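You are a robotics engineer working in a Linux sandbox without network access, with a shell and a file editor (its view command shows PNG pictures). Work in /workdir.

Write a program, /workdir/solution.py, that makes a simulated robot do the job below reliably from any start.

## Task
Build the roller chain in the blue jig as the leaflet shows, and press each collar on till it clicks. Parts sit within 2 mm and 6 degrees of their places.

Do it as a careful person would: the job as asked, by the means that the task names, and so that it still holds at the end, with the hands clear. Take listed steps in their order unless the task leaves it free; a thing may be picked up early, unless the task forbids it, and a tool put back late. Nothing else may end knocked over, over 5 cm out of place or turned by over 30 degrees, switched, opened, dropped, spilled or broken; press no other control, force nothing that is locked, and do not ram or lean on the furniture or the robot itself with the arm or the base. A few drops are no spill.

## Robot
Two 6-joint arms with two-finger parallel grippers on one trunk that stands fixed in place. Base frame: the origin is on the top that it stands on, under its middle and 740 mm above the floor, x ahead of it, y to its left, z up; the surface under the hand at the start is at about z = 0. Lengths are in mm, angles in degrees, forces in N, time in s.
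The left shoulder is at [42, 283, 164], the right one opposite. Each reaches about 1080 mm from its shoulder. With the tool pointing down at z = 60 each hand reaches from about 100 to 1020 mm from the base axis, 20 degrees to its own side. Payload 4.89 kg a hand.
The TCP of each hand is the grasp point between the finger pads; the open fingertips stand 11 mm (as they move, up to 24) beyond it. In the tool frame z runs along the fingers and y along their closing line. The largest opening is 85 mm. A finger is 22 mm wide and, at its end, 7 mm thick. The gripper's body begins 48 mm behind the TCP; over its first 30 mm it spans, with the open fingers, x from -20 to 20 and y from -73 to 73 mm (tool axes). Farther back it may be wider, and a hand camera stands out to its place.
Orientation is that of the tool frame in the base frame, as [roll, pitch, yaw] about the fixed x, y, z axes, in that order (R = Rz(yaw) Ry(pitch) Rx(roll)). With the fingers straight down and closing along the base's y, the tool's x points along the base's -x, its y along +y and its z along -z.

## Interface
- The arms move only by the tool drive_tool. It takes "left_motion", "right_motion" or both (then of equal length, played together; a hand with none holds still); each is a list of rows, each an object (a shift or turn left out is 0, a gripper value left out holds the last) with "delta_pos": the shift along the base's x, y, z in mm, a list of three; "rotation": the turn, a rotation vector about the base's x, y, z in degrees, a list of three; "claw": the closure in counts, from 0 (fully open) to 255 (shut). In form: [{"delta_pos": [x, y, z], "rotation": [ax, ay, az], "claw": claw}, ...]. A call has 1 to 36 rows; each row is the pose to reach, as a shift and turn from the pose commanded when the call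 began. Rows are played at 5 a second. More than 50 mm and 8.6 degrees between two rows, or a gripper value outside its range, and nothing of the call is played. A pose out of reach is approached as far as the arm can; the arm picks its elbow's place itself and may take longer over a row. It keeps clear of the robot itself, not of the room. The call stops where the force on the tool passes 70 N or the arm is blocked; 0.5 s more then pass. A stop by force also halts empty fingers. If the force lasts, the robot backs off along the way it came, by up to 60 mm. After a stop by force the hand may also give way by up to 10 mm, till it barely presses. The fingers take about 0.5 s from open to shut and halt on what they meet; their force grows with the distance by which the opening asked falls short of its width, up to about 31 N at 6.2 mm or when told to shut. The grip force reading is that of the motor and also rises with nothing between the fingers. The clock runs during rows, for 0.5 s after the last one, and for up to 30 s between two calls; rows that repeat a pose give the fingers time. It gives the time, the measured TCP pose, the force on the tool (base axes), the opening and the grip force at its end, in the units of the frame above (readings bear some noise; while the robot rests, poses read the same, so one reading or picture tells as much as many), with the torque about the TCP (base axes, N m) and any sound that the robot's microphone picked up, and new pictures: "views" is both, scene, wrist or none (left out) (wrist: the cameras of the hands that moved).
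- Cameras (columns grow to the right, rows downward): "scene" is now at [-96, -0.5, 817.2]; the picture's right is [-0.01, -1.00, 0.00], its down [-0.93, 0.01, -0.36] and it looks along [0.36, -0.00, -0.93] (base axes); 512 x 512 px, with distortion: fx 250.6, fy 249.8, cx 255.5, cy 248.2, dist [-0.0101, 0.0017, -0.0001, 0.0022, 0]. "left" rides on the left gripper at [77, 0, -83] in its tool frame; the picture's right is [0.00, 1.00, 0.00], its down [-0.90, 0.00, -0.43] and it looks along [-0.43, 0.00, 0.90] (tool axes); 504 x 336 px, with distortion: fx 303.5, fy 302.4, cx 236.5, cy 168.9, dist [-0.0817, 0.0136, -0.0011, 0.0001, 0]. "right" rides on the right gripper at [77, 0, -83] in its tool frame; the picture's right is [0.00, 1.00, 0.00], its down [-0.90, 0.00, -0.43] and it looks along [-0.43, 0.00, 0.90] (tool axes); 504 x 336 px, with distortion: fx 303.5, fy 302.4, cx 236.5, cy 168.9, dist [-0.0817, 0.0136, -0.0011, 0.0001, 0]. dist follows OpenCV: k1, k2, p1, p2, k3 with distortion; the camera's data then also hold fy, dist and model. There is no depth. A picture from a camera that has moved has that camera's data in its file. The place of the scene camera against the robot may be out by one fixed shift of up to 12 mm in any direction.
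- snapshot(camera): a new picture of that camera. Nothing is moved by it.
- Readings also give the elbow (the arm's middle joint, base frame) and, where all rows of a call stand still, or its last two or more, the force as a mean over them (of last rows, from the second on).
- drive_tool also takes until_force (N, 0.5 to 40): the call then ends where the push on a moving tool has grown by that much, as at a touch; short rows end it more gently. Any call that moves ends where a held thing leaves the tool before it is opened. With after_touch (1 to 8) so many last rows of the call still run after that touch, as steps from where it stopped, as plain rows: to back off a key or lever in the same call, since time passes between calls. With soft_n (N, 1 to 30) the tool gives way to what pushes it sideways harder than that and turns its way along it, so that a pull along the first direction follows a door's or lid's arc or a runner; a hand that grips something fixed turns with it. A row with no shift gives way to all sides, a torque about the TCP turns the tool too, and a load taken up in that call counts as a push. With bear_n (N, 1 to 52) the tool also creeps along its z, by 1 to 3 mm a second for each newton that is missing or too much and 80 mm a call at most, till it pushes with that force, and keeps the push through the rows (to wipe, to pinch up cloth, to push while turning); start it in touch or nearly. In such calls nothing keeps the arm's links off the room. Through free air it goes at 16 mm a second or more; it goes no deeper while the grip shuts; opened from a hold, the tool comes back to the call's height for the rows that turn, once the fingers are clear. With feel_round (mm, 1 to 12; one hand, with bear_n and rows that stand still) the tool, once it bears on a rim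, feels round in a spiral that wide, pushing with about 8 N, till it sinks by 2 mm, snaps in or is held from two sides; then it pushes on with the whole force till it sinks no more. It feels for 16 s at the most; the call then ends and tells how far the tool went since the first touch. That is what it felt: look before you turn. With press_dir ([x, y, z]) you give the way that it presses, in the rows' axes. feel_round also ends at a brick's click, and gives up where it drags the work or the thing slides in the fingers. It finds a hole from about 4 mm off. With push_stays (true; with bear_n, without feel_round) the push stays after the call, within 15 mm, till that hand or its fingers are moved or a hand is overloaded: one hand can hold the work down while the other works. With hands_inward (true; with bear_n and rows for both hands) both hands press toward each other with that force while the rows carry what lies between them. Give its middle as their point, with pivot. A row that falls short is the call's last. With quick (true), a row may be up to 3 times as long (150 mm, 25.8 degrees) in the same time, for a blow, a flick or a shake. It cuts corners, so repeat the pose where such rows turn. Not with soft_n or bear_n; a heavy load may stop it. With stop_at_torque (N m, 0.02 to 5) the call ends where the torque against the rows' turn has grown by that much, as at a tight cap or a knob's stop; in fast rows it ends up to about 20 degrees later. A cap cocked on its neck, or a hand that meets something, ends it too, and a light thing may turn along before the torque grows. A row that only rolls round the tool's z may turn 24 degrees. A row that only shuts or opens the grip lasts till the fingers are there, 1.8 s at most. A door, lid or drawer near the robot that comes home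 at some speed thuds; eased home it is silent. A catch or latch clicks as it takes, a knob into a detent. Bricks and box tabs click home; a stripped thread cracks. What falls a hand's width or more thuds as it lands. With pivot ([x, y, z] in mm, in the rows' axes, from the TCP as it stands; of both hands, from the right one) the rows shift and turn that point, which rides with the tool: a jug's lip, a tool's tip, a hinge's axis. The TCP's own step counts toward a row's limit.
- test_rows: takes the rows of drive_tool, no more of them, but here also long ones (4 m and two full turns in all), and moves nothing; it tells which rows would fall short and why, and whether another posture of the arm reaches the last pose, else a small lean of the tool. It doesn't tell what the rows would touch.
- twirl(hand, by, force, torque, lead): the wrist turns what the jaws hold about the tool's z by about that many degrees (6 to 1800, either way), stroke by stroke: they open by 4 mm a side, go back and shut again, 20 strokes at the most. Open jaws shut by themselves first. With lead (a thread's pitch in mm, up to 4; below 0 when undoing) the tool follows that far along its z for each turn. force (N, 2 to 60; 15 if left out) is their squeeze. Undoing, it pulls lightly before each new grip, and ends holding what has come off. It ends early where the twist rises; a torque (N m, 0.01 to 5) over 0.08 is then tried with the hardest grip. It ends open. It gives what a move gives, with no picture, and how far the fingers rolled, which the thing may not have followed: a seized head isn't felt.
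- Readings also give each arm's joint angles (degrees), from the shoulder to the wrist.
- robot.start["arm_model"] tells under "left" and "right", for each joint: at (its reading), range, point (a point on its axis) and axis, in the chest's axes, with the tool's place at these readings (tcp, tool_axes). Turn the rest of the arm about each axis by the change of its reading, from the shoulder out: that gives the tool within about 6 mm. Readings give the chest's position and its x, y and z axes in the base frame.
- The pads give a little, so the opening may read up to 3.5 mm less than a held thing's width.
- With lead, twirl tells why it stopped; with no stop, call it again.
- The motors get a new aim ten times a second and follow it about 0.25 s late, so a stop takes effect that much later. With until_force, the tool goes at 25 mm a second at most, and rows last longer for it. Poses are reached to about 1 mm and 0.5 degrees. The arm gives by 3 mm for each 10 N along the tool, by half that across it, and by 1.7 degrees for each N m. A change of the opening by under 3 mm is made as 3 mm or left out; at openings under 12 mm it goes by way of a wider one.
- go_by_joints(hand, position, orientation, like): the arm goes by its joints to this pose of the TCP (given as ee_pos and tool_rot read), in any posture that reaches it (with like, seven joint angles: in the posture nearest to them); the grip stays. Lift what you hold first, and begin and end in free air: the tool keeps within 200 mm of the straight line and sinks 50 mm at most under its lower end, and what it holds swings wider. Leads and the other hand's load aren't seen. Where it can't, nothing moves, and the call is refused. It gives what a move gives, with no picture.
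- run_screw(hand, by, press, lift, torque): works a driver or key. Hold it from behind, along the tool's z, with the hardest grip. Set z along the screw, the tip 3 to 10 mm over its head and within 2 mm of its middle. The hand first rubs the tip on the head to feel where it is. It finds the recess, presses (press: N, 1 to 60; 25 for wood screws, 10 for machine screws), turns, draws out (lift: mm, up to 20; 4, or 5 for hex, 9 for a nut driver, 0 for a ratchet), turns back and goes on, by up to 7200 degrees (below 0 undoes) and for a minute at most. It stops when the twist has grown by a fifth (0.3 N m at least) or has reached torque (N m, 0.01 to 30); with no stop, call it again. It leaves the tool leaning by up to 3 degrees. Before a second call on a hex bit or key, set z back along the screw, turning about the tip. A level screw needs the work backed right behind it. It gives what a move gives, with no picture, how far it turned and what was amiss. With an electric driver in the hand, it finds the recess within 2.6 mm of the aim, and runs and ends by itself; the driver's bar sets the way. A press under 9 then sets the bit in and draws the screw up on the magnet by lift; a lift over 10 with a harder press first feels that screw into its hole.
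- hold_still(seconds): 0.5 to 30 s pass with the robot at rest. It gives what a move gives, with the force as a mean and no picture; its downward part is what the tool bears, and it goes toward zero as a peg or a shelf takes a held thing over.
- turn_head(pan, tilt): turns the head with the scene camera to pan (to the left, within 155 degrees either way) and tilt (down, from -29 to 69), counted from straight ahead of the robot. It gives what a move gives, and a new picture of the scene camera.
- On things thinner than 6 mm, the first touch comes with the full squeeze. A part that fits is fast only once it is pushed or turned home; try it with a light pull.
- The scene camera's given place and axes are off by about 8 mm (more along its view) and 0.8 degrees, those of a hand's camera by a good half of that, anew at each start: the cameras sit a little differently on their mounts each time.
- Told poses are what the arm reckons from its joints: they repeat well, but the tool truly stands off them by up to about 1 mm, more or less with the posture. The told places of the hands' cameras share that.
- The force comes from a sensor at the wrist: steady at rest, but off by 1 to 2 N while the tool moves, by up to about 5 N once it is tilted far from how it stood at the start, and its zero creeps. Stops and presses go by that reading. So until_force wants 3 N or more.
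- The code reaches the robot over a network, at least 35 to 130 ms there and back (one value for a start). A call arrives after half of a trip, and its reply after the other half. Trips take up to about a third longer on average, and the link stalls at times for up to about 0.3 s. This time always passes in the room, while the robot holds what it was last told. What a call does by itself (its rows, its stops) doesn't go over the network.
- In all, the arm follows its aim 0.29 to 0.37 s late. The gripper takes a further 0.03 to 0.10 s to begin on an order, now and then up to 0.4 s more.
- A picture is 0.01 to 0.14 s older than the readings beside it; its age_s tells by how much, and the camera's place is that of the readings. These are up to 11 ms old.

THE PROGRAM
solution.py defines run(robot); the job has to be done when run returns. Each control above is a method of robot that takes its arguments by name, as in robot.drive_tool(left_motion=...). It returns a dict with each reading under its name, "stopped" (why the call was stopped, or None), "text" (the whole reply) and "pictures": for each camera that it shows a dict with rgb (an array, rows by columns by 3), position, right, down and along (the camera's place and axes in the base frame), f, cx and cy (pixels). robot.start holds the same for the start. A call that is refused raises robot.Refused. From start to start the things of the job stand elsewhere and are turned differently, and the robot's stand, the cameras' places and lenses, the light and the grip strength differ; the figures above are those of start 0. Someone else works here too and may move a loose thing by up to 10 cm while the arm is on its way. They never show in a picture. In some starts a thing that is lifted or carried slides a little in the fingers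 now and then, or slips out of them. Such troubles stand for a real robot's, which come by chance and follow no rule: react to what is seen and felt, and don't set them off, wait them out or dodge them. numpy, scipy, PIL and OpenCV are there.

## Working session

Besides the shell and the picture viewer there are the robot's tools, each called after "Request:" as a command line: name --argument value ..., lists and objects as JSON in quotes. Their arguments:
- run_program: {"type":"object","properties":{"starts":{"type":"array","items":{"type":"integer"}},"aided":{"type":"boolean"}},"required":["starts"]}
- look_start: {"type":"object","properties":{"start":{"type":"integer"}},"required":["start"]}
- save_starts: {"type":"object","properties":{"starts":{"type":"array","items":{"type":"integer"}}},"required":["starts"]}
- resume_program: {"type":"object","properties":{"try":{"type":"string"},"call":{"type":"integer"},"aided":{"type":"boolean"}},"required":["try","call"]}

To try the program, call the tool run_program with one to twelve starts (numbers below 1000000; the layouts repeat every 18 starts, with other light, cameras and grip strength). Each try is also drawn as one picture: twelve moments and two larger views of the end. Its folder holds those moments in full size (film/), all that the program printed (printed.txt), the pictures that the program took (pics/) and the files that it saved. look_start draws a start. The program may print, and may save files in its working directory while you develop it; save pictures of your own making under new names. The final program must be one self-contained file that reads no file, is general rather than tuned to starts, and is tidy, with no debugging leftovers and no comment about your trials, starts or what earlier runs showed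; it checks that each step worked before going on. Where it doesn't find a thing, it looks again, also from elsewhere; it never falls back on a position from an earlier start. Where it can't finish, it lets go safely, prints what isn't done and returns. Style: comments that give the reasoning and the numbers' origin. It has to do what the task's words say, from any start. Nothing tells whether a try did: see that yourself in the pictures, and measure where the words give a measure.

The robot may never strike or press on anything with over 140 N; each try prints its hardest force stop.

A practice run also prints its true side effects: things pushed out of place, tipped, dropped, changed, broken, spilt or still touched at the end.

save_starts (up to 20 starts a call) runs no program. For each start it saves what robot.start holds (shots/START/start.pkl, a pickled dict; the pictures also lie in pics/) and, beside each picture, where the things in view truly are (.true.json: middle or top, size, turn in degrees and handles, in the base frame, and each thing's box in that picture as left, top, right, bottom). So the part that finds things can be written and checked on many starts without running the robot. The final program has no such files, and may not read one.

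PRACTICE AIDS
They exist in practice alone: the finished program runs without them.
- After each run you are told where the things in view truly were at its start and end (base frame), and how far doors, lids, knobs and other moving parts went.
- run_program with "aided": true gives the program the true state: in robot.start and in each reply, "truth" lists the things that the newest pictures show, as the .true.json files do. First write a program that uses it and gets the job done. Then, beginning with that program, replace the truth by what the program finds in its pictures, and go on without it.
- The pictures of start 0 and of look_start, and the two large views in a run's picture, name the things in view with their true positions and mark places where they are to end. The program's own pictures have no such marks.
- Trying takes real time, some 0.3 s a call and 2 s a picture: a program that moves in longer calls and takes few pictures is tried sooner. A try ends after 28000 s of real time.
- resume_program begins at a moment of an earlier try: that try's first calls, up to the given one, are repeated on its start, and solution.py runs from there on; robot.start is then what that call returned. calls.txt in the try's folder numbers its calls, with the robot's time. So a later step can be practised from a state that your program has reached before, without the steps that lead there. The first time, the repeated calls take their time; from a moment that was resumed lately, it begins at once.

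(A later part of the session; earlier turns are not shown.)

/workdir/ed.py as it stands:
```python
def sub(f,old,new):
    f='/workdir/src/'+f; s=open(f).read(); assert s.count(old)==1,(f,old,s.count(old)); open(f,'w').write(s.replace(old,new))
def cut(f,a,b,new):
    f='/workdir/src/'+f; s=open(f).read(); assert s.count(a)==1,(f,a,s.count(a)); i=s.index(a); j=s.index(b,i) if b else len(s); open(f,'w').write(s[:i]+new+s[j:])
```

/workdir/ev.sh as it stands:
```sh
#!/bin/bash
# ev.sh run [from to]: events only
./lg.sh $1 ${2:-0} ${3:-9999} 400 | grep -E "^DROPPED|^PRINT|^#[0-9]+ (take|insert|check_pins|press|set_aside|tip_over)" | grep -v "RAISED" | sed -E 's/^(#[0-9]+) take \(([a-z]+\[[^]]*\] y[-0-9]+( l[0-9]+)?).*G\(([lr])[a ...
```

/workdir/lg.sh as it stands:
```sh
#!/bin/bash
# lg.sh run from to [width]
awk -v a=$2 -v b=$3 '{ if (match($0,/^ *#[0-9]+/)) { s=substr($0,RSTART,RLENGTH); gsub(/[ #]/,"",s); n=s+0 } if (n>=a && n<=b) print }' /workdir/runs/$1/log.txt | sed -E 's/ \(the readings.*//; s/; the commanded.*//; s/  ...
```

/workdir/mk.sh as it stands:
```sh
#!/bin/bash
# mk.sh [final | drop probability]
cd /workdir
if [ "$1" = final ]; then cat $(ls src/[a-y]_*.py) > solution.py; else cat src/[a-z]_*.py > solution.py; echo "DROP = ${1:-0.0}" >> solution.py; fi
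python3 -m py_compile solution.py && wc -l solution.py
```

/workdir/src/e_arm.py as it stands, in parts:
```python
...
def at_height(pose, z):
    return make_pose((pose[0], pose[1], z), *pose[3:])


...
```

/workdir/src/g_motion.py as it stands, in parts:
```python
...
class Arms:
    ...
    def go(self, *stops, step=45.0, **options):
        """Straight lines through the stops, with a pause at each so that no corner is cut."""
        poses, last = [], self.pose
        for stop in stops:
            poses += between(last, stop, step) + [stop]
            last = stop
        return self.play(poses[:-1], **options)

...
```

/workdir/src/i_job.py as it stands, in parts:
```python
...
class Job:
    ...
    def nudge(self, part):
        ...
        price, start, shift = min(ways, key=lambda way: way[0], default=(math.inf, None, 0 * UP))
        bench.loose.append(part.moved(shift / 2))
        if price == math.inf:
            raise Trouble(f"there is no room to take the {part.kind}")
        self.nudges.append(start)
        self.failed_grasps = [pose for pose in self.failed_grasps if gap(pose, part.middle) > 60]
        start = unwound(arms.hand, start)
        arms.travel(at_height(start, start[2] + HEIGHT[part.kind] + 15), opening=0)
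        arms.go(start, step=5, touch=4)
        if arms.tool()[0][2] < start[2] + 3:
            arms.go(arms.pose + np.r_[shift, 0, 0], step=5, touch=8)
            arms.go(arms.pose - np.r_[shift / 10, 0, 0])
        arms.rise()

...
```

Request:
resume_program --try "017_start65" --call 133 --aided true

```text
start 65: the program ran to its end; ended at 532 s after 43 calls; force stops 0; side effects: none; picture: runs/028_start65/film.png
truly, at the start (base frame, mm): outer plate middle [244.0, -561.0, 18.0], turned -71.0 degrees; outer plate middle [286.0, -546.0, 18.0], turned -71.0 degrees; outer plate middle [327.0, -532.0, 18.0], turned -71.0 degrees; chain pin middle [498.0, 12.0, 22.0], turned 93.0 degrees; outer plate middle [369.0, -517.0, 18.0], turned -71.0 degrees; roller link middle [365.0, -224.0, 10.0], turned -161.0 degrees; roller link middle [44.0, -132.0, 10.0], turned -142.0 degrees; roller link middle [170.0, -356.0, 10.0], turned -90.0 degrees; white pin board middle [315.0, 5.0, 9.0], turned -90.0 degrees; leaflet middle [556.0, -291.0, 133.0], turned -86.0 degrees; sanding pad middle [375.0, 185.0, 13.0]; plate rest middle [306.0, -539.0, 8.0], turned -71.0 degrees; dish middle [268.0, 190.0, 8.0], turned -90.0 degrees; leaflet middle [629.0, 320.0, 133.0], turned -90.0 degrees; case lid middle [375.0, 305.0, 17.0], turned -90.0 degrees
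truly, at the end (base frame, mm): outer plate middle [244.0, -561.0, 18.0], turned -71.0 degrees; chain pin middle [265.0, -215.0, 32.0], turned 117.0 degrees; outer plate middle [286.0, -546.0, 18.0], turned -71.0 degrees; chain pin middle [265.0, -165.0, 32.0], turned 33.0 degrees; outer plate middle [327.0, -532.0, 18.0], turned -71.0 degrees; chain pin middle [265.0, -265.0, 32.0], turned 108.0 degrees; outer plate middle [369.0, -517.0, 18.0], turned -71.0 degrees; roller link middle [365.0, -224.0, 10.0], turned -161.0 degrees; roller link middle [44.0, -132.0, 10.0], turned -142.0 degrees; roller link middle [170.0, -356.0, 10.0], turned -90.0 degrees; collar middle [115.0, -227.0, 5.0], turned -38.0 degrees; collar middle [148.0, -147.0, 5.0], turned 68.0 degrees; collar middle [174.0, -211.0, 5.0], turned 110.0 degrees; collar middle [356.0, -308.0, 5.0], turned -140.0 degrees; white pin board middle [315.0, 5.0, 9.0], turned -90.0 degrees; leaflet middle [556.0, -291.0, 133.0], turned -86.0 degrees
-1], **options)
           ~~~~~~~~~^^^^^^^^^^^^^^^^^^^^^^^
  File "solution.py", line 1123, in play
    self.reply = self.robot.drive_tool(**{f"{hand}_motion": rows}, **options,
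                 ~~~~~~~~~~~~~~~~~~~~~^^^^^^^^^^^^^^^^^^^^^^^^^^^^^^^^^^^^^^^
                                       views="wrist" if look and not poses else "none")
                                       ^^^^^^^^^^^^^^^^^^^^^^^^^^^^^^^^^^^^^^^^^^^^^^^^
  File "solution.py", line 1928, in f
    if s.n == LIMIT[0]: raise GiveUp('dev limit')
                        ^^^^^^^^^^^^^^^^^^^^^^^^^
<run_path>.GiveUp: dev limit

time 532.1 calls 176
```

Request:
resume_program --try "017_start71" --call 86 --aided true

```text
start 71: the program ran to its end; ended at 335 s after 30 calls; force stops 0; side effects: none; picture: runs/029_start71/film.png
truly, at the start (base frame, mm): chain pin middle [423.0, 179.0, 22.0], turned -98.0 degrees; outer plate middle [217.0, -297.0, 18.0], turned -70.0 degrees; chain pin middle [176.0, 151.0, 22.0], turned 109.0 degrees; outer plate middle [259.0, -282.0, 18.0], turned -70.0 degrees; chain pin middle [162.0, -64.0, 22.0], turned -90.0 degrees; outer plate middle [300.0, -267.0, 18.0], turned -70.0 degrees; chain pin middle [393.0, -39.0, 22.0], turned 8.0 degrees; outer plate middle [341.0, -251.0, 18.0], turned -70.0 degrees; roller link middle [99.0, 172.0, 10.0], turned 58.0 degrees; roller link middle [358.0, -129.0, 10.0], turned -59.0 degrees; roller link middle [407.0, -406.0, 10.0], turned -18.0 degrees; collar middle [304.0, -5.0, 8.0], turned 87.0 degrees; collar middle [298.0, 239.0, 17.0], turned 113.0 degrees; collar middle [154.0, -6.0, 5.0], turned 11.0 degrees; collar middle [243.0, 219.0, 17.0], turned -104.0 degrees; leaflet middle [552.0, -65.0, 133.0], turned -93.0 degrees
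truly, at the end (base frame, mm): chain pin middle [265.0, -115.0, 32.0], turned -83.0 degrees; outer plate middle [265.0, -90.0, 16.0], turned -90.0 degrees; chain pin middle [265.0, -15.0, 32.0], turned 109.0 degrees; outer plate middle [259.0, -282.0, 18.0], turned -70.0 degrees; chain pin middle [265.0, 35.0, 32.0], turned -90.0 degrees; outer plate middle [251.0, -222.0, 7.0], turned -32.0 degrees; chain pin middle [265.0, -65.0, 32.0], turned 8.0 degrees; outer plate middle [341.0, -251.0, 18.0], turned -70.0 degrees; roller link middle [99.0, 172.0, 10.0], turned 58.0 degrees; roller link middle [358.0, -129.0, 10.0], turned -59.0 degrees; roller link middle [407.0, -406.0, 10.0], turned -18.0 degrees; collar middle [389.0, 29.0, 5.0], turned -117.0 degrees; collar middle [298.0, 239.0, 17.0], turned 113.0 degrees; collar middle [154.0, -6.0, 5.0], turned 11.0 degrees; collar middle [243.0, 219.0, 17.0], turned -104.0 degrees
#116 5 in
time 334.8 calls 116
```

```bash
cd /workdir; ./lg.sh 028_start65 0 175 160 | grep -v "^   #.*PIC$"; echo; ./lg.sh 029_start71 0 999 160 | grep -v "^   #.*PIC$"
```

```text
#135 handiest ((pin[193.5, -219.4, 5.5] y-27 l95 s0.98), pin[75, 0, 32.3] y0 s1.00) -> pin[193.5, -219.4, 5.5] y-27 l95 s0.98
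#136 look_at (pin[193.5, -219.4, 5.5] y-27 l95 s0.98, G(left [193.5, -219.4, 22.4, -27.2, 0] o55.3 c184 rough), 190) -> (pic, pin[192.7, -219.2, 5.5] y-25 l95 s
#137 look_at (pin[192.7, -219.2, 5.5] y-25 l95 s0.83, G(left [192.7, -219.2, 22.4, -25.3, 0] o55.3 c183 rough), 90.00) -> (pic, pin[193.1, -219.5, 5.5] y-26 l95
#137 measure  -> pin[193, -219.5, 5.5] y-26 l95 s0.80
   #138 t433 l n20 [179.5, -250.9, 90] y-176 w0.0
   #139 t436 l n8 [177, -256.8, 87] y154 w0.0
   #140 t439 l n14 [177.1, -257, 27.7] y154 w0.0 F[1.3, 0.5, 0.3]
   #141 t442 l n12 [197.7, -213.8, 28.1] y154 w0.0 F[2.1, 0.1, 0.3]
   #142 t444 l n3 [196.3, -217.4, 28.1] y154 w0.0
   #143 t445 l n4 [195.8, -218.1, 89.8] y154 w0.0
#143 nudge (pin[193, -219.5, 5.5] y-26 l95 s0.80) -> None
#143 take (pin[193.5, -219.4, 5.5] y-27 l95 s0.98, pin[75, 0, 32.3] y0 s1.00) RAISED Trouble('the pin had to be pushed free')
PRINT Trying again, as the pin had to be pushed free.
   #144 t447 l n3 [195.8, -218.1, 89.8] y154 w0.0
#144 handiest ((pin[203.5, -197.9, 5.5] y-26 l95 s0.80), pin[75, 0, 32.3] y0 s1.00) -> pin[203.5, -197.9, 5.5] y-26 l95 s0.80
#145 look_at (pin[203.5, -197.9, 5.5] y-26 l95 s0.80, G(left [205.8, -193.3, 25.1, -116, 0] o19.0 c193 rough), 190) -> (pic, pin[207.1, -187.5, 5.5] y-24 l95 s0
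#146 look_at (pin[207.1, -187.5, 5.5] y-24 l95 s0.85, G(left [204.7, -192.8, 25.1, -113.8, 0] o19.0 c185 rough), 90.00) -> (pic, pin[207.3, -187.8, 5.5] y-25 l9
#146 measure  -> pin[207.3, -187.7, 5.5] y-24 l95 s0.81
   #147 t458 l n5 [204.6, -193.1, 84.7] y-114 w18.8
   #148 t462 l n14 [204.6, -193.5, 25.7] y-114 w18.8 F[1, 0.1, 0.3]
   #149 t464 l n4 [204.6, -193.5, 25.6] y-114 w8.0
#149 take (pin[203.5, -197.9, 5.5] y-26 l95 s0.80, pin[75, 0, 32.3] y0 s1.00) -> pin[6.4, 0, 20.1] y90 l85 s0.81 G(left [204.9, -193, 25.1, -114.4, 0] o19.0 c18
   #150 t467 l n12 [177.2, -90.2, 39.9] y-114 w7.6
   #151 t469 l n11 [177, -90.2, 25.4] y-114 w7.6 F[1.4, -0.4, 0.4] TOUCH
   #152 t471 l n4 [176.8, -90.1, 25.4] y-114 w18.8
   #153 t472 l n4 [177.2, -89.9, 89.7] y-114 w18.8
#153 set_aside () -> None
#153 handiest ((pin[179.6, -84.3, 5.5] y-25 l95 s1.00), pin[75, 0, 32.3] y0 s1.00) -> pin[179.6, -84.3, 5.5] y-25 l95 s1.00
   #154 t477 l n20 [179, -85, 173.5] y36 w18.8
#155 look_at (pin[179.6, -84.3, 5.5] y-25 l95 s1.00, G(left [174.5, -95.4, 27, 65.5, -35] o19.0 c91 rough), 190) -> (pic, pin[180.5, -84, 5.5] y-25 l95 s0.98)
#156 look_at (pin[180.5, -84, 5.5] y-25 l95 s0.98, G(left [175.2, -95, 27, 64.6, -35] o19.0 c85 rough), 90.00) -> (pic, pin[180.4, -83.8, 5.5] y-25 l95 s0.91)
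#156 measure  -> pin[180.3, -83.8, 5.5] y-25 l95 s0.92
   #157 t488 l n9 [176, -94.7, 86.4] y65 w18.8
   #158 t491 l n14 [175.2, -94.8, 26.7] y65 w18.8 F[1.3, 0, 1.5]
   #159 t493 l n4 [175.2, -94.8, 26.7] y65 w8.0
#159 take (pin[179.6, -84.3, 5.5] y-25 l95 s1.00, pin[75, 0, 32.3] y0 s1.00) -> pin[2.2, 0, 24.4] y-90 l120 s0.92 G(left [175.3, -94.9, 27, 65.4, -35] o19.0 c85
   #160 t498 l n20 [124.8, -48.2, 48.6] y66 w8.0
   #161 t499 l n1 [124.8, -48.2, 48.7] y66 w8.0
   #162 t501 l n11 [125.1, -48.5, 34.5] y66 w8.0 F[1.5, -0.1, -0.3] TOUCH
   #163 t503 l n4 [125.1, -48.5, 34.5] y66 w18.8
   #164 t504 l n4 [125, -48.3, 89.8] y66 w18.8
#164 set_aside () -> None
#164 handiest ((pin[116.2, -67.7, 22.2] y-24 s1.00), pin[75, 0, 32.3] y0 s1.00) -> pin[116.2, -67.7, 22.2] y-24 s1.00
#165 look_at (pin[116.2, -67.7, 22.2] y-24 s1.00, G(left [116.2, -67.7, 48.3, 90, 0] o24.0 c1 E), 190) -> (pic, pin[117.1, -66.1, 22.1] y0 s1.00)
#166 look_at (pin[117.1, -66.1, 22.1] y0 s1.00, G(left [117.1, -66.1, 48.3, 90, 0] o24.0 c0 E), 90.00) -> (pic, pin[116.7, -66.4, 22.1] y0 s1.00)
#166 measure  -> pin[116.8, -66.3, 22.1] y0 s1.00
   #167 t515 l n3 [116.6, -66.1, 107.5] y90 w24.0
   #168 t518 l n14 [116.7, -66.3, 47.9] y90 w23.6 F[0.6, 0.3, 0.7]
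   #169 t520 l n4 [116.7, -66.3, 48.1] y90 w8.0
#169 take (pin[116.2, -67.7, 22.2] y-24 s1.00, pin[75, 0, 32.3] y0 s1.00) -> pin[-0, 0, 26] y-90 l180 s1.00 G(left [116.8, -66.3, 48.3, 90, 0] o24.0 c0 E)
#170 has_slid () -> False
   #171 t524 l n4 [265.3, -164.8, 67.3] y90 w8.0
   #172 t526 l n6 [265.3, -164.9, 58.2] y90 w8.0 F[1.3, -0.4, 0.3] TOUCH
   #173 t528 l n4 [265.2, -164.9, 58.1] y90 w23.6
   #174 t529 l n3 [265.1, -164.9, 89.4] y90 w23.6
#175 sits (pin[75, 0, 32.3] y0 s1.00) -> True
#175 insert (pin[75, 0, 32.3] y0 s1.00) -> None

#87 handiest ((plate[267.3, -217.9, 7.5] y-51 l11 s0.91), None) -> plate[267.3, -217.9, 7.5] y-51 l11 s0.91
#88 look_at (plate[267.3, -217.9, 7.5] y-51 l11 s0.91, G(left [268.2, -218.9, 29.1, -51.1, 3.5] o31 c46 rough), 190) -> (pic, plate[267.4, -212.9, 17] y-53 l13 
#89 look_at (plate[267.4, -212.9, 17] y-53 l13 s0.92, G(left [269, -215, 38.4, -52.5, 7.2] o31 c24 rough), 90.00) -> (pic, plate[267.6, -212.8, 16.3] y-53 l14 s
#89 measure  -> plate[267.6, -212.9, 16.1] y-53 l14 s0.85
   #90 t273 l n10 [310, -212.5, 56.3] y-83 w0.0
   #91 t275 l n6 [310.2, -212.7, 36.4] y-83 w0.0 F[-0.7, 0.3, -0.4]
   #92 t278 l n12 [262.8, -218.6, 37] y-83 w0.0 F[-0.4, 0.1, -1]
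   #93 t280 l n3 [267.3, -218, 37.1] y-83 w0.0
   #94 t281 l n4 [267.4, -217.5, 90.6] y-83 w0.0
#94 nudge (plate[267.6, -212.9, 16.1] y-53 l14 s0.85) -> None
#94 take (plate[267.3, -217.9, 7.5] y-51 l11 s0.91, None) RAISED Trouble('the plate had to be pushed free')
PRINT Trying again, as the plate had to be pushed free.
   #95 t282 l n3 [267.4, -217.5, 90.6] y-83 w0.0
#95 handiest ((plate[243.8, -216, 16.1] y-53 l14 s0.85), None) -> plate[243.8, -216, 16.1] y-53 l14 s0.85
#96 look_at (plate[243.8, -216, 16.1] y-53 l14 s0.85, G(left [245.3, -217.9, 37.5, -52.6, 6.4] o31 c22 rough), 190) -> (pic, plate[250, -221.1, 11.8] y-32 l7 s0
#97 look_at (plate[250, -221.1, 11.8] y-32 l7 s0.98, G(left [249, -220.4, 33.3, -32.1, -3.3] o31 c46 rough), 90.00) -> (pic, plate[250.2, -221.3, 9] y-32 l7 s0.
#97 measure  -> plate[250.3, -221.4, 9] y-32 l7 s0.91
   #98 t294 l n10 [200.5, -190.2, 46.9] y13 w0.0
   #99 t296 l n6 [200.4, -190, 28.5] y13 w0.0 F[-0.1, 0.2, -0.5]
   #100 t298 l n8 [222.1, -203.1, 28.7] y13 w0.0 F[-1.5, 0.4, 0.1]
   #101 t299 l n3 [220.5, -202.8, 28.4] y13 w0.0
   #102 t301 l n4 [219.8, -202.4, 89.9] y13 w0.0
#102 nudge (plate[250.3, -221.4, 9] y-32 l7 s0.91) -> None
#102 take (plate[243.8, -216, 16.1] y-53 l14 s0.85, None) RAISED Trouble('the plate had to be pushed free')
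PRINT Trying again, as the plate had to be pushed free.
   #103 t302 l n3 [219.8, -202.4, 89.8] y13 w0.0
#103 handiest ((plate[218, -296.8, 18.2] y-70 s0.92, plate[341.6, -251.5, 18.2] y-70 s0.88, plate[259.3, -282.2, 18.2] y-70 s0.91, plate[260.9, -227.9, 9] y-32 
#104 look_at (plate[218, -296.8, 18.2] y-70 s0.92, G(left [218, -296.8, 39.8, -69.6, -0] o31 c3 E), 190) -> (pic, plate[217.9, -297.2, 18.2] y-70 s0.91)
#105 look_at (plate[217.9, -297.2, 18.2] y-70 s0.91, G(left [217.9, -297.2, 39.8, -69.6, -0] o31 c0 E), 90.00) -> (pic, plate[218.4, -297.2, 18.2] y110 s0.89)
#105 measure  -> plate[218.3, -297.2, 18.2] y110 s0.89
   #106 t312 l n3 [218.1, -296.7, 58.9] y-70 w30.8
   #107 t314 l n6 [218.8, -296.8, 40] y-70 w30.8 F[-0.5, -0.3, -0.6]
   #108 t316 l n4 [218.8, -296.8, 40.2] y-70 w18.4
#108 take (plate[218, -296.8, 18.2] y-70 s0.92, plate[-50, 0, 16.2] y0 s1.00) -> plate[-0.1, 0, 22.1] y0 l180 s0.89 G(left [218.3, -297.2, 39.8, 290.3, -0] o31 
#109 has_slid () -> False
   #110 t320 l n3 [265.3, -89.5, 83.8] y-90 w18.4
   #111 t325 l n18 [265.7, -89.9, 38.3] y-90 w18.4 F[-0.2, -0.4, -0.6] TOUCH
   #112 t326 l n4 [265.7, -89.9, 38.2] y-90 w31.3
   #113 t328 l n4 [265.7, -89.8, 89.4] y-90 w31.3
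#114 sits (plate[-50, 0, 16.2] y0 s1.00) -> True
#114 insert (plate[-50, 0, 16.2] y0 s1.00) -> None
   #115 t330 l n3 [265.7, -89.9, 89.4] y-90 w31.3
   #116 t335 l n18 [439.5, 286.3, 639.5] y0 w31.3
PRINT 5 in
```

```bash
cd /workdir; cat > e.py <<'E'
from ed import *
sub('i_job.py','''        arms.go(start, step=5, touch=4)
''','''        # The height of a part that leans is unsure, so the floor beside it is felt for.
        arms.go(at_height(start, start[2] - 3 * (1 < part.lean < 50)), step=5, touch=4)
''')
E
python3 e.py; ./mk.sh 0
```

```text
1964 solution.py
```

Request:
run_program --starts '[72,73,74,75,76,77,78,79,80,81,82,83]' --aided true

```text
start 72: the program ran to its end; ended at 556 s after 207 calls; force stops 0; side effects: none; picture: runs/030_start72/film.png
truly, at the start (base frame, mm): outer plate middle [273.0, -297.0, 18.0], turned -77.0 degrees; outer plate middle [316.0, -287.0, 18.0], turned -77.0 degrees; chain pin middle [429.0, 165.0, 22.0], turned 30.0 degrees; outer plate middle [359.0, -277.0, 18.0], turned -77.0 degrees; outer plate middle [402.0, -267.0, 18.0], turned -77.0 degrees; roller link middle [162.0, -185.0, 10.0], turned -51.0 degrees; roller link middle [182.0, -3.0, 10.0], turned -48.0 degrees; roller link middle [51.0, -227.0, 10.0], turned -54.0 degrees; collar middle [402.0, -65.0, 5.0], turned -98.0 degrees; collar middle [440.0, 259.0, 5.0], turned 131.0 degrees; leaflet middle [571.0, -7.0, 133.0], turned -95.0 degrees; white pin board middle [315.0, 205.0, 9.0], turned -90.0 degrees; plate rest middle [338.0, -282.0, 8.0], turned -77.0 degrees; sanding pad middle [375.0, 385.0, 13.0]; leaflet middle [629.0, 520.0, 133.0], turned -90.0 degrees
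truly, at the end (base frame, mm): chain pin middle [265.0, 35.0, 32.0], turned -151.0 degrees; outer plate middle [265.0, -91.0, 40.0], turned -90.0 degrees; chain pin middle [265.0, -65.0, 32.0], turned -155.0 degrees; outer plate middle [265.0, 10.0, 40.0], turned -90.0 degrees; chain pin middle [265.0, -15.0, 32.0], turned 29.0 degrees; outer plate middle [265.0, 10.0, 16.0], turned -90.0 degrees; outer plate middle [265.0, -90.0, 16.0], turned -90.0 degrees; roller link middle [265.0, -41.0, 28.0], turned -90.0 degrees; roller link middle [265.0, -140.0, 28.0], turned -90.0 degrees; roller link middle [265.0, 60.0, 28.0], turned -90.0 degrees; collar middle [265.0, -65.0, 47.0], turned -99.0 degrees; collar middle [265.0, 35.0, 47.0], turned 131.0 degrees; collar middle [265.0, -115.0, 47.0], turned 3.0 degrees; collar middle [265.0, -15.0, 47.0], turned 46.0 degrees
#207 15 of 15 parts are in, and 4 of 4 collars clicked.
time 555.5 calls 207

start 73: the program ran to its end; ended at 645 s after 236 calls; force stops 0; side effects: none; picture: runs/030_start73/film.png
truly, at the start (base frame, mm): outer plate middle [225.0, -306.0, 18.0], turned -82.0 degrees; chain pin middle [310.0, 125.0, 22.0], turned 30.0 degrees; outer plate middle [269.0, -300.0, 18.0], turned -82.0 degrees; chain pin middle [152.0, 23.0, 22.0], turned -42.0 degrees; outer plate middle [312.0, -294.0, 18.0], turned -82.0 degrees; chain pin middle [185.0, -86.0, 22.0], turned 40.0 degrees; outer plate middle [356.0, -289.0, 18.0], turned -82.0 degrees; roller link middle [69.0, 134.0, 10.0], turned -57.0 degrees; roller link middle [496.0, 211.0, 10.0], turned -26.0 degrees; roller link middle [386.0, 91.0, 10.0], turned 122.0 degrees; collar middle [201.0, -146.0, 5.0],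 turned -148.0 degrees; leaflet middle [553.0, -61.0, 133.0], turned -88.0 degrees; white pin board middle [315.0, 205.0, 9.0], turned -90.0 degrees; sanding pad middle [375.0, 385.0, 13.0]; leaflet middle [628.0, 520.0, 133.0], turned -90.0 degrees; case lid middle [375.0, 505.0, 17.0], turned -90.0 degrees
truly, at the end (base frame, mm): chain pin middle [265.0, 35.0, 32.0], turned -158.0 degrees; outer plate middle [265.0, 10.0, 40.0], turned -90.0 degrees; outer plate middle [265.0, -90.0, 40.0], turned -90.0 degrees; outer plate middle [265.0, 10.0, 16.0], turned -90.0 degrees; chain pin middle [265.0, -15.0, 32.0], turned 40.0 degrees; outer plate middle [265.0, -90.0, 16.0], turned -90.0 degrees; roller link middle [265.0, -140.0, 28.0], turned -90.0 degrees; roller link middle [265.0, 60.0, 28.0], turned -89.0 degrees; roller link middle [265.0, -40.0, 28.0], turned 90.0 degrees; collar middle [266.0, 34.0, 47.0], turned -76.0 degrees; collar middle [265.0, -15.0, 47.0], turned -148.0 degrees; collar middle [265.0, -115.0, 47.0], turned -51.0 degrees; collar middle [265.0, -65.0, 47.0], turned 74.0 degrees
#236 15 of 15 parts are in, and 4 of 4 collars clicked.
time 645.3 calls 236

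start 74: the program ran to its end; ended at 646 s after 236 calls; force stops 0; side effects: none; picture: runs/030_start74/film.png
truly, at the start (base frame, mm): chain pin middle [333.0, 9.0, 22.0], turned 26.0 degrees; outer plate middle [165.0, -294.0, 18.0], turned -99.0 degrees; chain pin middle [413.0, -40.0, 22.0], turned -116.0 degrees; outer plate middle [209.0, -301.0, 18.0], turned -99.0 degrees; chain pin middle [390.0, 24.0, 22.0], turned 27.0 degrees; outer plate middle [252.0, -308.0, 18.0], turned -99.0 degrees; chain pin middle [135.0, 48.0, 22.0], turned -142.0 degrees; outer plate middle [295.0, -315.0, 18.0], turned -99.0 degrees; roller link middle [120.0, -22.0, 10.0], turned 5.0 degrees; roller link middle [456.0, -293.0, 10.0], turned -169.0 degrees; roller link middle [328.0, -171.0, 10.0], turned 169.0 degrees; collar middle [200.0, 95.0, 5.0], turned -69.0 degrees; collar middle [499.0, 212.0, 5.0], turned 99.0 degrees; leaflet middle [539.0, -40.0, 133.0], turned -90.0 degrees; plate rest middle [230.0, -305.0, 8.0], turned -99.0 degrees; white pin board middle [315.0, 205.0, 9.0], turned -90.0 degrees
truly, at the end (base frame, mm): outer plate middle [266.0, 9.0, 40.0], turned -90.0 degrees; outer plate middle [265.0, -90.0, 40.0], turned -90.0 degrees; chain pin middle [265.0, 35.0, 32.0], turned 28.0 degrees; outer plate middle [265.0, 10.0, 16.0], turned -90.0 degrees; outer plate middle [265.0, -90.0, 16.0], turned -90.0 degrees; roller link middle [265.0, 60.0, 28.0], turned 91.0 degrees; roller link middle [265.0, -40.0, 28.0], turned -90.0 degrees; roller link middle [265.0, -140.0, 28.0], turned 90.0 degrees; collar middle [265.0, -65.0, 47.0], turned -69.0 degrees; collar middle [265.0, -115.0, 47.0], turned 123.0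 degrees; collar middle [265.0, -15.0, 47.0], turned -11.0 degrees; collar middle [266.0, 34.0, 47.0], turned 100.0 degrees
#236 15 of 15 parts are in, and 4 of 4 collars clicked.
time 645.6 calls 236

start 75: the program ran to its end; ended at 632 s after 238 calls; force stops 0; side effects: none; picture: runs/030_start75/film.png
truly, at the start (base frame, mm): outer plate middle [214.0, -380.0, 18.0], turned -90.0 degrees; chain pin middle [326.0, -172.0, 22.0], turned 95.0 degrees; outer plate middle [258.0, -380.0, 18.0], turned -90.0 degrees; chain pin middle [387.0, -198.0, 22.0], turned -119.0 degrees; outer plate middle [302.0, -380.0, 18.0], turned -90.0 degrees; outer plate middle [346.0, -380.0, 18.0], turned -90.0 degrees; roller link middle [383.0, -94.0, 10.0], turned -53.0 degrees; roller link middle [177.0, -251.0, 10.0], turned 45.0 degrees; roller link middle [363.0, -5.0, 10.0], turned -1.0 degrees; leaflet middle [564.0, -195.0, 133.0], turned -81.0 degrees; plate rest middle [280.0, -380.0, 8.0], turned -90.0 degrees; leaflet middle [629.0, 420.0, 133.0], turned -90.0 degrees; sanding pad middle [375.0, 285.0, 13.0]; white pin board middle [315.0, 105.0, 9.0], turned -90.0 degrees
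truly, at the end (base frame, mm): chain pin middle [265.0, -65.0, 32.0], turned -15.0 degrees; outer plate middle [266.0, -90.0, 40.0], turned -90.0 degrees; outer plate middle [265.0, -191.0, 40.0], turned -90.0 degrees; chain pin middle [265.0, -165.0, 32.0], turned -88.0 degrees; outer plate middle [265.0, -90.0, 16.0], turned -90.0 degrees; chain pin middle [265.0, -115.0, 32.0], turned -123.0 degrees; outer plate middle [265.0, -190.0, 16.0], turned -90.0 degrees; roller link middle [265.0, -40.0, 28.0], turned -90.0 degrees; roller link middle [265.0, -141.0, 28.0], turned 90.0 degrees; roller link middle [265.0, -240.0, 28.0], turned -90.0 degrees; collar middle [265.0, -165.0, 47.0], turned 82.0 degrees; collar middle [265.0, -115.0, 47.0], turned -49.0 degrees; collar middle [265.0, -65.0, 47.0], turned -102.0 degrees; collar middle [265.0, -215.0, 47.0], turned 71.0 degrees
#238 15 of 15 parts are in, and 4 of 4 collars clicked.
time 631.5 calls 238

start 76: the program ran to its end; ended at 632 s after 224 calls; force stops 0; side effects: none; picture: runs/030_start76/film.png
truly, at the start (base frame, mm): chain pin middle [345.0, 269.0, 22.0], turned -55.0 degrees; outer plate middle [158.0, -289.0, 18.0], turned -92.0 degrees; chain pin middle [156.0, 258.0, 22.0], turned 76.0 degrees; outer plate middle [202.0, -290.0, 18.0], turned -92.0 degrees; chain pin middle [481.0, 216.0, 22.0], turned -33.0 degrees; outer plate middle [246.0, -291.0, 18.0], turned -92.0 degrees; chain pin middle [350.0, 44.0, 22.0], turned -75.0 degrees; outer plate middle [290.0, -293.0, 18.0], turned -92.0 degrees; roller link middle [97.0, -109.0, 10.0], turned 96.0 degrees; roller link middle [370.0, -40.0, 10.0], turned 175.0 degrees; roller link middle [467.0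, -382.0, 10.0], turned -70.0 degrees; leaflet middle [572.0, -95.0, 133.0], turned -100.0 degrees; white pin board middle [315.0, 205.0, 9.0], turned -90.0 degrees; sanding pad middle [375.0, 385.0, 13.0]; leaflet middle [629.0, 520.0, 133.0], turned -90.0 degrees; plate rest middle [224.0, -291.0, 8.0], turned -92.0 degrees
truly, at the end (base frame, mm): chain pin middle [265.0, 35.0, 32.0], turned -55.0 degrees; outer plate middle [266.0, 10.0, 40.0], turned -90.0 degrees; chain pin middle [265.0, -15.0, 32.0], turned 76.0 degrees; outer plate middle [265.0, -90.0, 40.0], turned -90.0 degrees; outer plate middle [266.0, 10.0, 16.0], turned -90.0 degrees; chain pin middle [265.0, -65.0, 32.0], turned -75.0 degrees; outer plate middle [266.0, -90.0, 16.0], turned -90.0 degrees; roller link middle [265.0, -140.0, 28.0], turned 90.0 degrees; roller link middle [266.0, -40.0, 28.0], turned 90.0 degrees; roller link middle [265.0, 60.0, 28.0], turned -90.0 degrees; collar middle [265.0, -65.0, 47.0], turned -153.0 degrees; collar middle [265.0, -115.0, 47.0], turned -39.0 degrees; collar middle [265.0, -15.0, 47.0], turned -17.0 degrees; collar middle [265.0, 35.0, 47.0], turned 167.0 degrees
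#224 15 of 15 parts are in, and 4 of 4 collars clicked.
time 631.7 calls 224

start 77: the program ran to its end; ended at 638 s after 238 calls; force stops 0; side effects: none; picture: runs/030_start77/film.png
truly, at the start (base frame, mm): chain pin middle [202.0, -115.0, 22.0], turned 179.0 degrees; chain pin middle [165.0, -142.0, 22.0], turned 142.0 degrees; outer plate middle [275.0, -406.0, 18.0], turned -100.0 degrees; chain pin middle [472.0, 61.0, 22.0], turned -54.0 degrees; outer plate middle [318.0, -414.0, 18.0], turned -100.0 degrees; chain pin middle [197.0, 100.0, 22.0], turned -127.0 degrees; outer plate middle [361.0, -421.0, 18.0], turned -100.0 degrees; roller link middle [350.0, 11.0, 10.0], turned 154.0 degrees; roller link middle [68.0, -83.0, 10.0], turned -129.0 degrees; roller link middle [373.0, -147.0, 10.0], turned -10.0 degrees; collar middle [269.0, -129.0, 19.0], turned -68.0 degrees; collar middle [263.0, -216.0, 19.0], turned -137.0 degrees; collar middle [344.0, 176.0, 5.0], turned 141.0 degrees; collar middle [334.0, -196.0, 5.0], turned -134.0 degrees; leaflet middle [550.0, -198.0, 133.0], turned -88.0 degrees; white pin board middle [315.0, 105.0, 9.0], turned -90.0 degrees
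truly, at the end (base frame, mm): outer plate middle [266.0, -90.0, 40.0], turned -90.0 degrees; outer plate middle [265.0, -190.0, 40.0], turned -90.0 degrees; chain pin middle [265.0, -65.0, 32.0], turned -55.0 degrees; outer plate middle [266.0, -90.0, 16.0], turned -90.0 degrees; chain pin middle [265.0, -115.0, 32.0], turned -126.0 degrees; outer plate middle [265.0, -190.0, 16.0], turned -90.0 degrees; roller link middle [265.0, -240.0, 28.0], turned 90.0 degrees; roller link middle [265.0, -40.0, 28.0], turned -90.0 degrees; roller link middle [266.0, -140.0, 28.0], turned -90.0 degrees; collar middle [265.0, -215.0, 47.0], turned -71.0 degrees; collar middle [265.0, -115.0, 47.0], turned -135.0 degrees; collar middle [265.0, -65.0, 47.0], turned 139.0 degrees; collar middle [265.0, -165.0, 47.0], turned -134.0 degrees
#238 15 of 15 parts are in, and 4 of 4 collars clicked.
time 637.6 calls 238

start 78: the program ran to its end; ended at 607 s after 234 calls; force stops 0; side effects: none; picture: runs/030_start78/film.png
truly, at the start (base frame, mm): chain pin middle [355.0, -145.0, 22.0], turned -35.0 degrees; chain pin middle [330.0, -109.0, 22.0], turned -53.0 degrees; outer plate middle [229.0, -350.0, 18.0], turned -94.0 degrees; chain pin middle [367.0, -75.0, 22.0], turned -49.0 degrees; outer plate middle [273.0, -353.0, 18.0], turned -94.0 degrees; chain pin middle [151.0, 187.0, 22.0], turned -165.0 degrees; outer plate middle [317.0, -357.0, 18.0], turned -94.0 degrees; roller link middle [369.0, -6.0, 10.0], turned -84.0 degrees; roller link middle [383.0, -243.0, 10.0], turned 94.0 degrees; roller link middle [316.0, -241.0, 10.0], turned -107.0 degrees; collar middle [463.0, 210.0, 5.0], turned 70.0 degrees; collar middle [204.0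, 231.0, 5.0], turned 72.0 degrees; collar middle [269.0, -32.0, 19.0], turned -114.0 degrees; collar middle [148.0, -37.0, 5.0], turned 67.0 degrees; leaflet middle [576.0, -107.0, 133.0], turned -77.0 degrees; plate rest middle [251.0, -352.0, 8.0], turned -94.0 degrees
truly, at the end (base frame, mm): chain pin middle [265.0, -115.0, 32.0], turned -36.0 degrees; outer plate middle [265.0, -40.0, 40.0], turned -90.0 degrees; chain pin middle [265.0, -165.0, 32.0], turned -54.0 degrees; outer plate middle [266.0, -140.0, 40.0], turned -90.0 degrees; chain pin middle [265.0, -65.0, 32.0], turned -49.0 degrees; outer plate middle [265.0, -40.0, 16.0], turned -90.0 degrees; chain pin middle [265.0, -15.0, 32.0], turned -167.0 degrees; outer plate middle [265.0, -140.0, 16.0], turned -90.0 degrees; roller link middle [265.0, -190.0, 28.0], turned -90.0 degrees; roller link middle [265.0, -90.0, 28.0], turned 90.0 degrees; roller link middle [265.0, 10.0, 28.0], turned -90.0 degrees; collar middle [265.0, -65.0, 47.0], turned 71.0 degrees; collar middle [265.0, -15.0, 47.0], turned 73.0 degrees; collar middle [265.0, -165.0, 47.0], turned -113.0 degrees; collar middle [265.0, -115.0, 47.0], turned 67.0 degrees
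#234 15 of 15 parts are in, and 4 of 4 collars clicked.
time 606.5 calls 234

start 79: the program ran to its end; ended at 604 s after 220 calls; force stops 0; side effects: none; picture: runs/030_start79/film.png
truly, at the start (base frame, mm): chain pin middle [303.0, 261.0, 22.0], turned 12.0 degrees; outer plate middle [350.0, -298.0, 18.0], turned -72.0 degrees; chain pin middle [181.0, 139.0, 22.0], turned -96.0 degrees; outer plate middle [392.0, -285.0, 18.0], turned -72.0 degrees; chain pin middle [370.0, -83.0, 22.0], turned 165.0 degrees; outer plate middle [434.0, -271.0, 18.0], turned -72.0 degrees; chain pin middle [191.0, 268.0, 22.0], turned 35.0 degrees; outer plate middle [475.0, -257.0, 18.0], turned -72.0 degrees; roller link middle [100.0, 49.0, 10.0], turned -7.0 degrees; roller link middle [361.0, 89.0, 10.0], turned -170.0 degrees; roller link middle [164.0, -32.0, 10.0], turned -41.0 degrees; collar middle [358.0, 192.0, 17.0], turned 38.0 degrees; collar middle [421.0, 255.0, 5.0], turned -148.0 degrees; collar middle [192.0, -137.0, 5.0], turned -146.0 degrees; leaflet middle [568.0, 37.0, 133.0], turned -90.0 degrees; leaflet middle [629.0, 520.0, 133.0], turned -90.0 degrees
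truly, at the end (base frame, mm): chain pin middle [265.0, 35.0, 32.0], turned 13.0 degrees; outer plate middle [265.0, 10.0, 16.0], turned -90.0 degrees; chain pin middle [265.0, -65.0, 32.0], turned -97.0 degrees; outer plate middle [265.0, -90.0, 16.0], turned -90.0 degrees; outer plate middle [265.0, -90.0, 40.0], turned -90.0 degrees; chain pin middle [265.0, -15.0, 32.0], turned 35.0 degrees; outer plate middle [265.0, 10.0, 40.0], turned -90.0 degrees; roller link middle [265.0, 60.0, 28.0], turned -89.0 degrees; roller link middle [265.0, -140.0, 28.0], turned -90.0 degrees; roller link middle [265.0, -40.0, 28.0], turned -90.0 degrees; collar middle [265.0, 35.0, 47.0], turned 40.0 degrees; collar middle [265.0, -65.0, 47.0], turned -163.0 degrees; collar middle [265.0, -115.0, 47.0], turned -161.0 degrees; collar middle [265.0, -15.0, 47.0], turned -146.0 degrees
#220 15 of 15 parts are in, and 4 of 4 collars clicked.
time 604.3 calls 220

start 80: the program ran to its end; ended at 585 s after 220 calls; force stops 0; side effects: none; picture: runs/030_start80/film.png
truly, at the start (base frame, mm): chain pin middle [183.0, -94.0, 22.0], turned 82.0 degrees; outer plate middle [246.0, -360.0, 18.0], turned -63.0 degrees; chain pin middle [166.0, 186.0, 22.0], turned -65.0 degrees; outer plate middle [285.0, -340.0, 18.0], turned -63.0 degrees; chain pin middle [388.0, 109.0, 22.0], turned -142.0 degrees; outer plate middle [324.0, -320.0, 18.0], turned -63.0 degrees; chain pin middle [405.0, 269.0, 22.0], turned 86.0 degrees; outer plate middle [364.0, -300.0, 18.0], turned -63.0 degrees; roller link middle [501.0, 233.0, 10.0], turned 77.0 degrees; roller link middle [365.0, -39.0, 10.0], turned 79.0 degrees; roller link middle [187.0, 0.0, 10.0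], turned -112.0 degrees; collar middle [394.0, 62.0, 5.0], turned 128.0 degrees; collar middle [96.0, 100.0, 5.0], turned -116.0 degrees; collar middle [193.0, 79.0, 5.0], turned 7.0 degrees; collar middle [279.0, 237.0, 17.0], turned -3.0 degrees; leaflet middle [585.0, -53.0, 133.0], turned -86.0 degrees
truly, at the end (base frame, mm): chain pin middle [265.0, 35.0, 32.0], turned 82.0 degrees; outer plate middle [265.0, 10.0, 40.0], turned -90.0 degrees; outer plate middle [265.0, -90.0, 40.0], turned -90.0 degrees; outer plate middle [265.0, 10.0, 16.0], turned -90.0 degrees; outer plate middle [265.0, -90.0, 16.0], turned -90.0 degrees; roller link middle [265.0, 60.0, 28.0], turned 91.0 degrees; roller link middle [265.0, -140.0, 28.0], turned 90.0 degrees; roller link middle [265.0, -40.0, 28.0], turned -90.0 degrees; collar middle [265.0, -65.0, 47.0], turned 128.0 degrees; collar middle [265.0, -15.0, 47.0], turned -102.0 degrees; collar middle [265.0, -115.0, 47.0], turned 7.0 degrees; collar middle [265.0, 35.0, 47.0], turned -5.0 degrees
#220 15 of 15 parts are in, and 4 of 4 collars clicked.
time 585.0 calls 220

start 81: the program ran to its end; ended at 653 s after 246 calls; force stops 0; side effects: none; picture: runs/030_start81/film.png
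truly, at the start (base frame, mm): outer plate middle [259.0, -285.0, 18.0], turned -90.0 degrees; chain pin middle [310.0, -119.0, 22.0], turned -23.0 degrees; outer plate middle [303.0, -285.0, 18.0], turned -90.0 degrees; outer plate middle [347.0, -285.0, 18.0], turned -90.0 degrees; chain pin middle [391.0, 4.0, 22.0], turned -159.0 degrees; outer plate middle [391.0, -285.0, 18.0], turned -90.0 degrees; roller link middle [366.0, -157.0, 10.0], turned 1.0 degrees; roller link middle [298.0, -398.0, 10.0], turned 145.0 degrees; roller link middle [189.0, -285.0, 10.0], turned 51.0 degrees; collar middle [271.0, -84.0, 19.0], turned -73.0 degrees; leaflet middle [570.0, -87.0, 133.0], turned -79.0 degrees; plate rest middle [325.0, -285.0, 8.0], turned -90.0 degrees; white pin board middle [315.0, 205.0, 9.0], turned -90.0 degrees
truly, at the end (base frame, mm): chain pin middle [265.0, -15.0, 32.0], turned 65.0 degrees; outer plate middle [265.0, -90.0, 40.0], turned -90.0 degrees; chain pin middle [265.0, -65.0, 32.0], turned -23.0 degrees; outer plate middle [265.0, 10.0, 40.0], turned -90.0 degrees; chain pin middle [265.0, 35.0, 32.0], turned -14.0 degrees; outer plate middle [265.0, 10.0, 16.0], turned -90.0 degrees; chain pin middle [265.0, -115.0, 32.0], turned -173.0 degrees; outer plate middle [265.0, -90.0, 16.0], turned -90.0 degrees; roller link middle [265.0, -140.0, 28.0], turned 90.0 degrees; roller link middle [265.0, -40.0, 28.0], turned 90.0 degrees; roller link middle [265.0, 60.0, 28.0], turned 91.0 degrees; collar middle [265.0, -65.0, 47.0], turned 45.0 degrees; collar middle [265.0, -115.0, 47.0], turned -73.0 degrees; collar middle [265.0, 35.0, 47.0], turned 58.0 degrees; collar middle [265.0, -15.0, 47.0], turned 78.0 degrees
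#246 15 of 15 parts are in, and 4 of 4 collars clicked.
time 653.5 calls 246

start 82: the program ran to its end; ended at 617 s after 231 calls; force stops 0; side effects: none; picture: runs/030_start82/film.png
truly, at the start (base frame, mm): chain pin middle [372.0, -32.0, 22.0], turned -43.0 degrees; outer plate middle [225.0, -428.0, 18.0], turned -75.0 degrees; chain pin middle [324.0, -76.0, 22.0], turned -143.0 degrees; outer plate middle [268.0, -416.0, 18.0], turned -75.0 degrees; outer plate middle [310.0, -405.0, 18.0], turned -75.0 degrees; outer plate middle [353.0, -393.0, 18.0], turned -75.0 degrees; roller link middle [328.0, -162.0, 10.0], turned 78.0 degrees; roller link middle [79.0, -89.0, 10.0], turned -139.0 degrees; roller link middle [402.0, -226.0, 10.0], turned 121.0 degrees; collar middle [393.0, -94.0, 5.0], turned -178.0 degrees; collar middle [255.0, -159.0, 19.0], turned 96.0 degrees; collar middle [258.0, -239.0, 19.0], turned 70.0 degrees; leaflet middle [586.0, -139.0, 133.0], turned -88.0 degrees; plate rest middle [289.0, -410.0, 8.0], turned -75.0 degrees; white pin board middle [315.0, 105.0, 9.0], turned -90.0 degrees; sanding pad middle [375.0, 285.0, 13.0]
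truly, at the end (base frame, mm): outer plate middle [266.0, -90.0, 40.0], turned -90.0 degrees; chain pin middle [265.0, -165.0, 32.0], turned -143.0 degrees; outer plate middle [265.0, -191.0, 40.0], turned -90.0 degrees; chain pin middle [265.0, -65.0, 32.0], turned -96.0 degrees; outer plate middle [265.0, -90.0, 16.0], turned -90.0 degrees; chain pin middle [265.0, -115.0, 32.0], turned -31.0 degrees; outer plate middle [265.0, -190.0, 16.0], turned -90.0 degrees; roller link middle [265.0, -141.0, 28.0], turned 90.0 degrees; roller link middle [265.0, -40.0, 28.0], turned -89.0 degrees; roller link middle [265.0, -240.0, 28.0], turned 90.0 degrees; collar middle [265.0, -65.0, 47.0], turned 12.0 degrees; collar middle [265.0, -115.0, 47.0], turned -178.0 degrees; collar middle [265.0, -215.0, 47.0], turned 115.0 degrees; collar middle [265.0, -165.0, 47.0], turned 71.0 degrees
#231 15 of 15 parts are in, and 4 of 4 collars clicked.
time 617.4 calls 231

start 83: the program ran to its end; ended at 1056 s after 397 calls; force stops 0; side effects: none; picture: runs/030_start83/film.png
truly, at the start (base frame, mm): chain pin middle [317.0, -145.0, 22.0], turned -41.0 degrees; outer plate middle [244.0, -561.0, 18.0], turned -71.0 degrees; outer plate middle [286.0, -546.0, 18.0], turned -71.0 degrees; outer plate middle [327.0, -532.0, 18.0], turned -71.0 degrees; chain pin middle [498.0, 12.0, 22.0], turned 93.0 degrees; outer plate middle [369.0, -517.0, 18.0], turned -71.0 degrees; roller link middle [365.0, -224.0, 10.0], turned -161.0 degrees; roller link middle [44.0, -132.0, 10.0], turned -142.0 degrees; roller link middle [170.0, -356.0, 10.0], turned -90.0 degrees; collar middle [263.0, -155.0, 19.0], turned 116.0 degrees; white pin board middle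 [315.0, 5.0, 9.0], turned -90.0 degrees; plate rest middle [306.0, -539.0, 8.0], turned -71.0 degrees; leaflet middle [556.0, -291.0, 133.0], turned -86.0 degrees; sanding pad middle [375.0, 185.0, 13.0]; dish middle [268.0, 190.0, 8.0], turned -90.0 degrees
truly, at the end (base frame, mm): outer plate middle [265.0, -190.0, 40.0], turned -90.0 degrees; chain pin middle [265.0, -165.0, 32.0], turned 106.0 degrees; outer plate middle [265.0, -190.0, 16.0], turned -90.0 degrees; chain pin middle [265.0, -265.0, 32.0], turned 12.0 degrees; outer plate middle [265.0, -290.0, 16.0], turned -90.0 degrees; chain pin middle [265.0, -215.0, 32.0], turned 94.0 degrees; outer plate middle [265.0, -290.0, 40.0], turned -90.0 degrees; roller link middle [265.0, -240.0, 28.0], turned -90.0 degrees; roller link middle [265.0, -340.0, 28.0], turned -90.0 degrees; roller link middle [265.0, -140.0, 28.0], turned -90.0 degrees; collar middle [265.0, -315.0, 47.0], turned 107.0 degrees; collar middle [265.0, -165.0, 47.0], turned 108.0 degrees
#397 15 of 15 parts are in, and 4 of 4 collars clicked.
time 1056.4 calls 397
```

```bash
cd /workdir; for r in runs/030_*; do echo "== $r"; grep -h "^PRINT Trying" $r/log.txt | sed 's/PRINT Trying again, as //' | sort | uniq -c; done; ./ev.sh 030_start83 | cut -c1-150
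```

```text
== runs/030_start72
== runs/030_start73
      1 the part slipped out of the fingers.
== runs/030_start74
      1 the link has slid in the fingers.
== runs/030_start75
== runs/030_start76
== runs/030_start77
== runs/030_start78
== runs/030_start79
      3 the collar isn't where it was.
== runs/030_start80
== runs/030_start81
== runs/030_start82
== runs/030_start83
      3 the collar had to be pushed free.
      1 the part slipped out of the fingers.
#28 take collar[265, -162.5, 8.5] y0 r 225, 0 o27.0 c0 rough
#32 set_aside
#37 take collar[242.3, -268.2, 8.5] y0 r 240, -8 o25.0 c16 rough
#41 set_aside
      3   ! the collar had to be pushed free.
#77 take collar[240.9, -341.9, 8.4] y91 l90 l 182.8, -35 o28.0 c50 rough
#83 set_aside
#88 take pin[315.9, -145.2, 22.1] y-0 l 60, 0 o24.0 c0 E
#94 IN pin -75
#99 take pin[152.9, -18.7, 22.1] y0 l 60, 0 o24.0 c0 E
#105 IN pin -25
#110 take pin[497.8, 12, 22.1] y0 l 60, 0 o24.0 c0 E
#116 IN pin 25
#121 take pin[92.8, -43, 22.2] y0 l 300, 0 o24.0 c10 E
#127 IN pin 75
#135 take plate[284.9, -546.7, 18.2] y109 r 289, -0 o31 c92 rough
#139 set_aside
#144 take plate[404.5, -411.9, 2.2] y109 r -71.1, -0 o31 c80 rough
#148 set_aside
#153 take plate[341.2, -429, 2.2] y-71 r 288.9, -0 o31 c80 rough
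#157 set_aside
#162 take plate[404.5, -412.4, 2.2] y109 r -71.4, 0 o31 c80 rough
#166 set_aside
#171 take plate[340, -428.2, 2.2] y-71 r -71.5, -0 o31 c80 rough
#175 set_aside
#180 take plate[404.4, -412, 2.2] y-71 r -71.4, -0 o31 c80 rough
#184 set_aside
#189 take plate[341, -428.2, 2.2] y-72 r -71.8, -0 o31 c80 rough
#193 set_aside
#198 take plate[404, -412.3, 2.2] y-72 r -72, -0 o31 c80 rough
  ! the part slipped out of the fingers.
#206 take plate[341, -427.4, 2.1] y-71 r -71.2, -0 o31 c80 rough
#210 set_aside
#215 take plate[326.6, -532.1, 18.1] y-71 r 288.9, -0 o31 c80 rough
#219 set_aside
#227 take plate[387.8, -139.9, 2.2] y109 l 109.4, -0 o31 c0 E
#233 IN plate -50
#242 take plate[404.7, -411.7, 2.2] y-71 r 108.7, -0 o31 c0 E
#248 IN plate 50
#257 take link[44, -132, 10.1] y-142 l -142.2, -5 o31 c16 E
#263 IN link -100
#268 take link[365.1, -224.5, 10.2] y-161 l -161.1, 0 o31 c1 E
#274 IN link 0
#279 take link[169.7, -356.4, 10.1] y89 l -90.1, -25 o33.0 c139 rough
#283 set_aside
#288 take link[84.3, -220.6, 10.2] y-90 l 270, 0 o31 c0 E
#294 IN link 100
#302 take plate[368.1, -518.1, 18.1] y109 r 108.9, -0 o31 c3 E
#308 IN plate -50
#314 take plate[242.7, -560.8, 18.2] y109 r -71, 5 o33.0 c115 rough
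#318 set_aside
#324 take plate[403.9, -412, 2.2] y-71 r 107.1, -0 o31 c0 E
#330 IN plate 50
#335 take collar[176.7, -139.9, 8.5] y0 r 90, 0 o27.0 c8 E
#341 IN collar -75
#344 press
#349 take collar[359.1, -305.4, 8.5] y0 r 120, 0 o27.0 c0 E
#355 IN collar -25
#358 press
#363 take collar[357.2, -363.8, 8.5] y0 r 120, 0 o27.0 c0 E
#369 IN collar 25
#372 press
#377 take collar[174.3, -212.2, 8.5] y0 r 90, 8 o25.0 c96 rough
#381 set_aside
#386 take collar[147.8, -155.9, 4.5] y-0 r 90, 0 o27.0 c0 E
#392 IN collar 75
#395 press
PRINT 15 of 15 parts are in, and 4 of 4 collars clicked.
```

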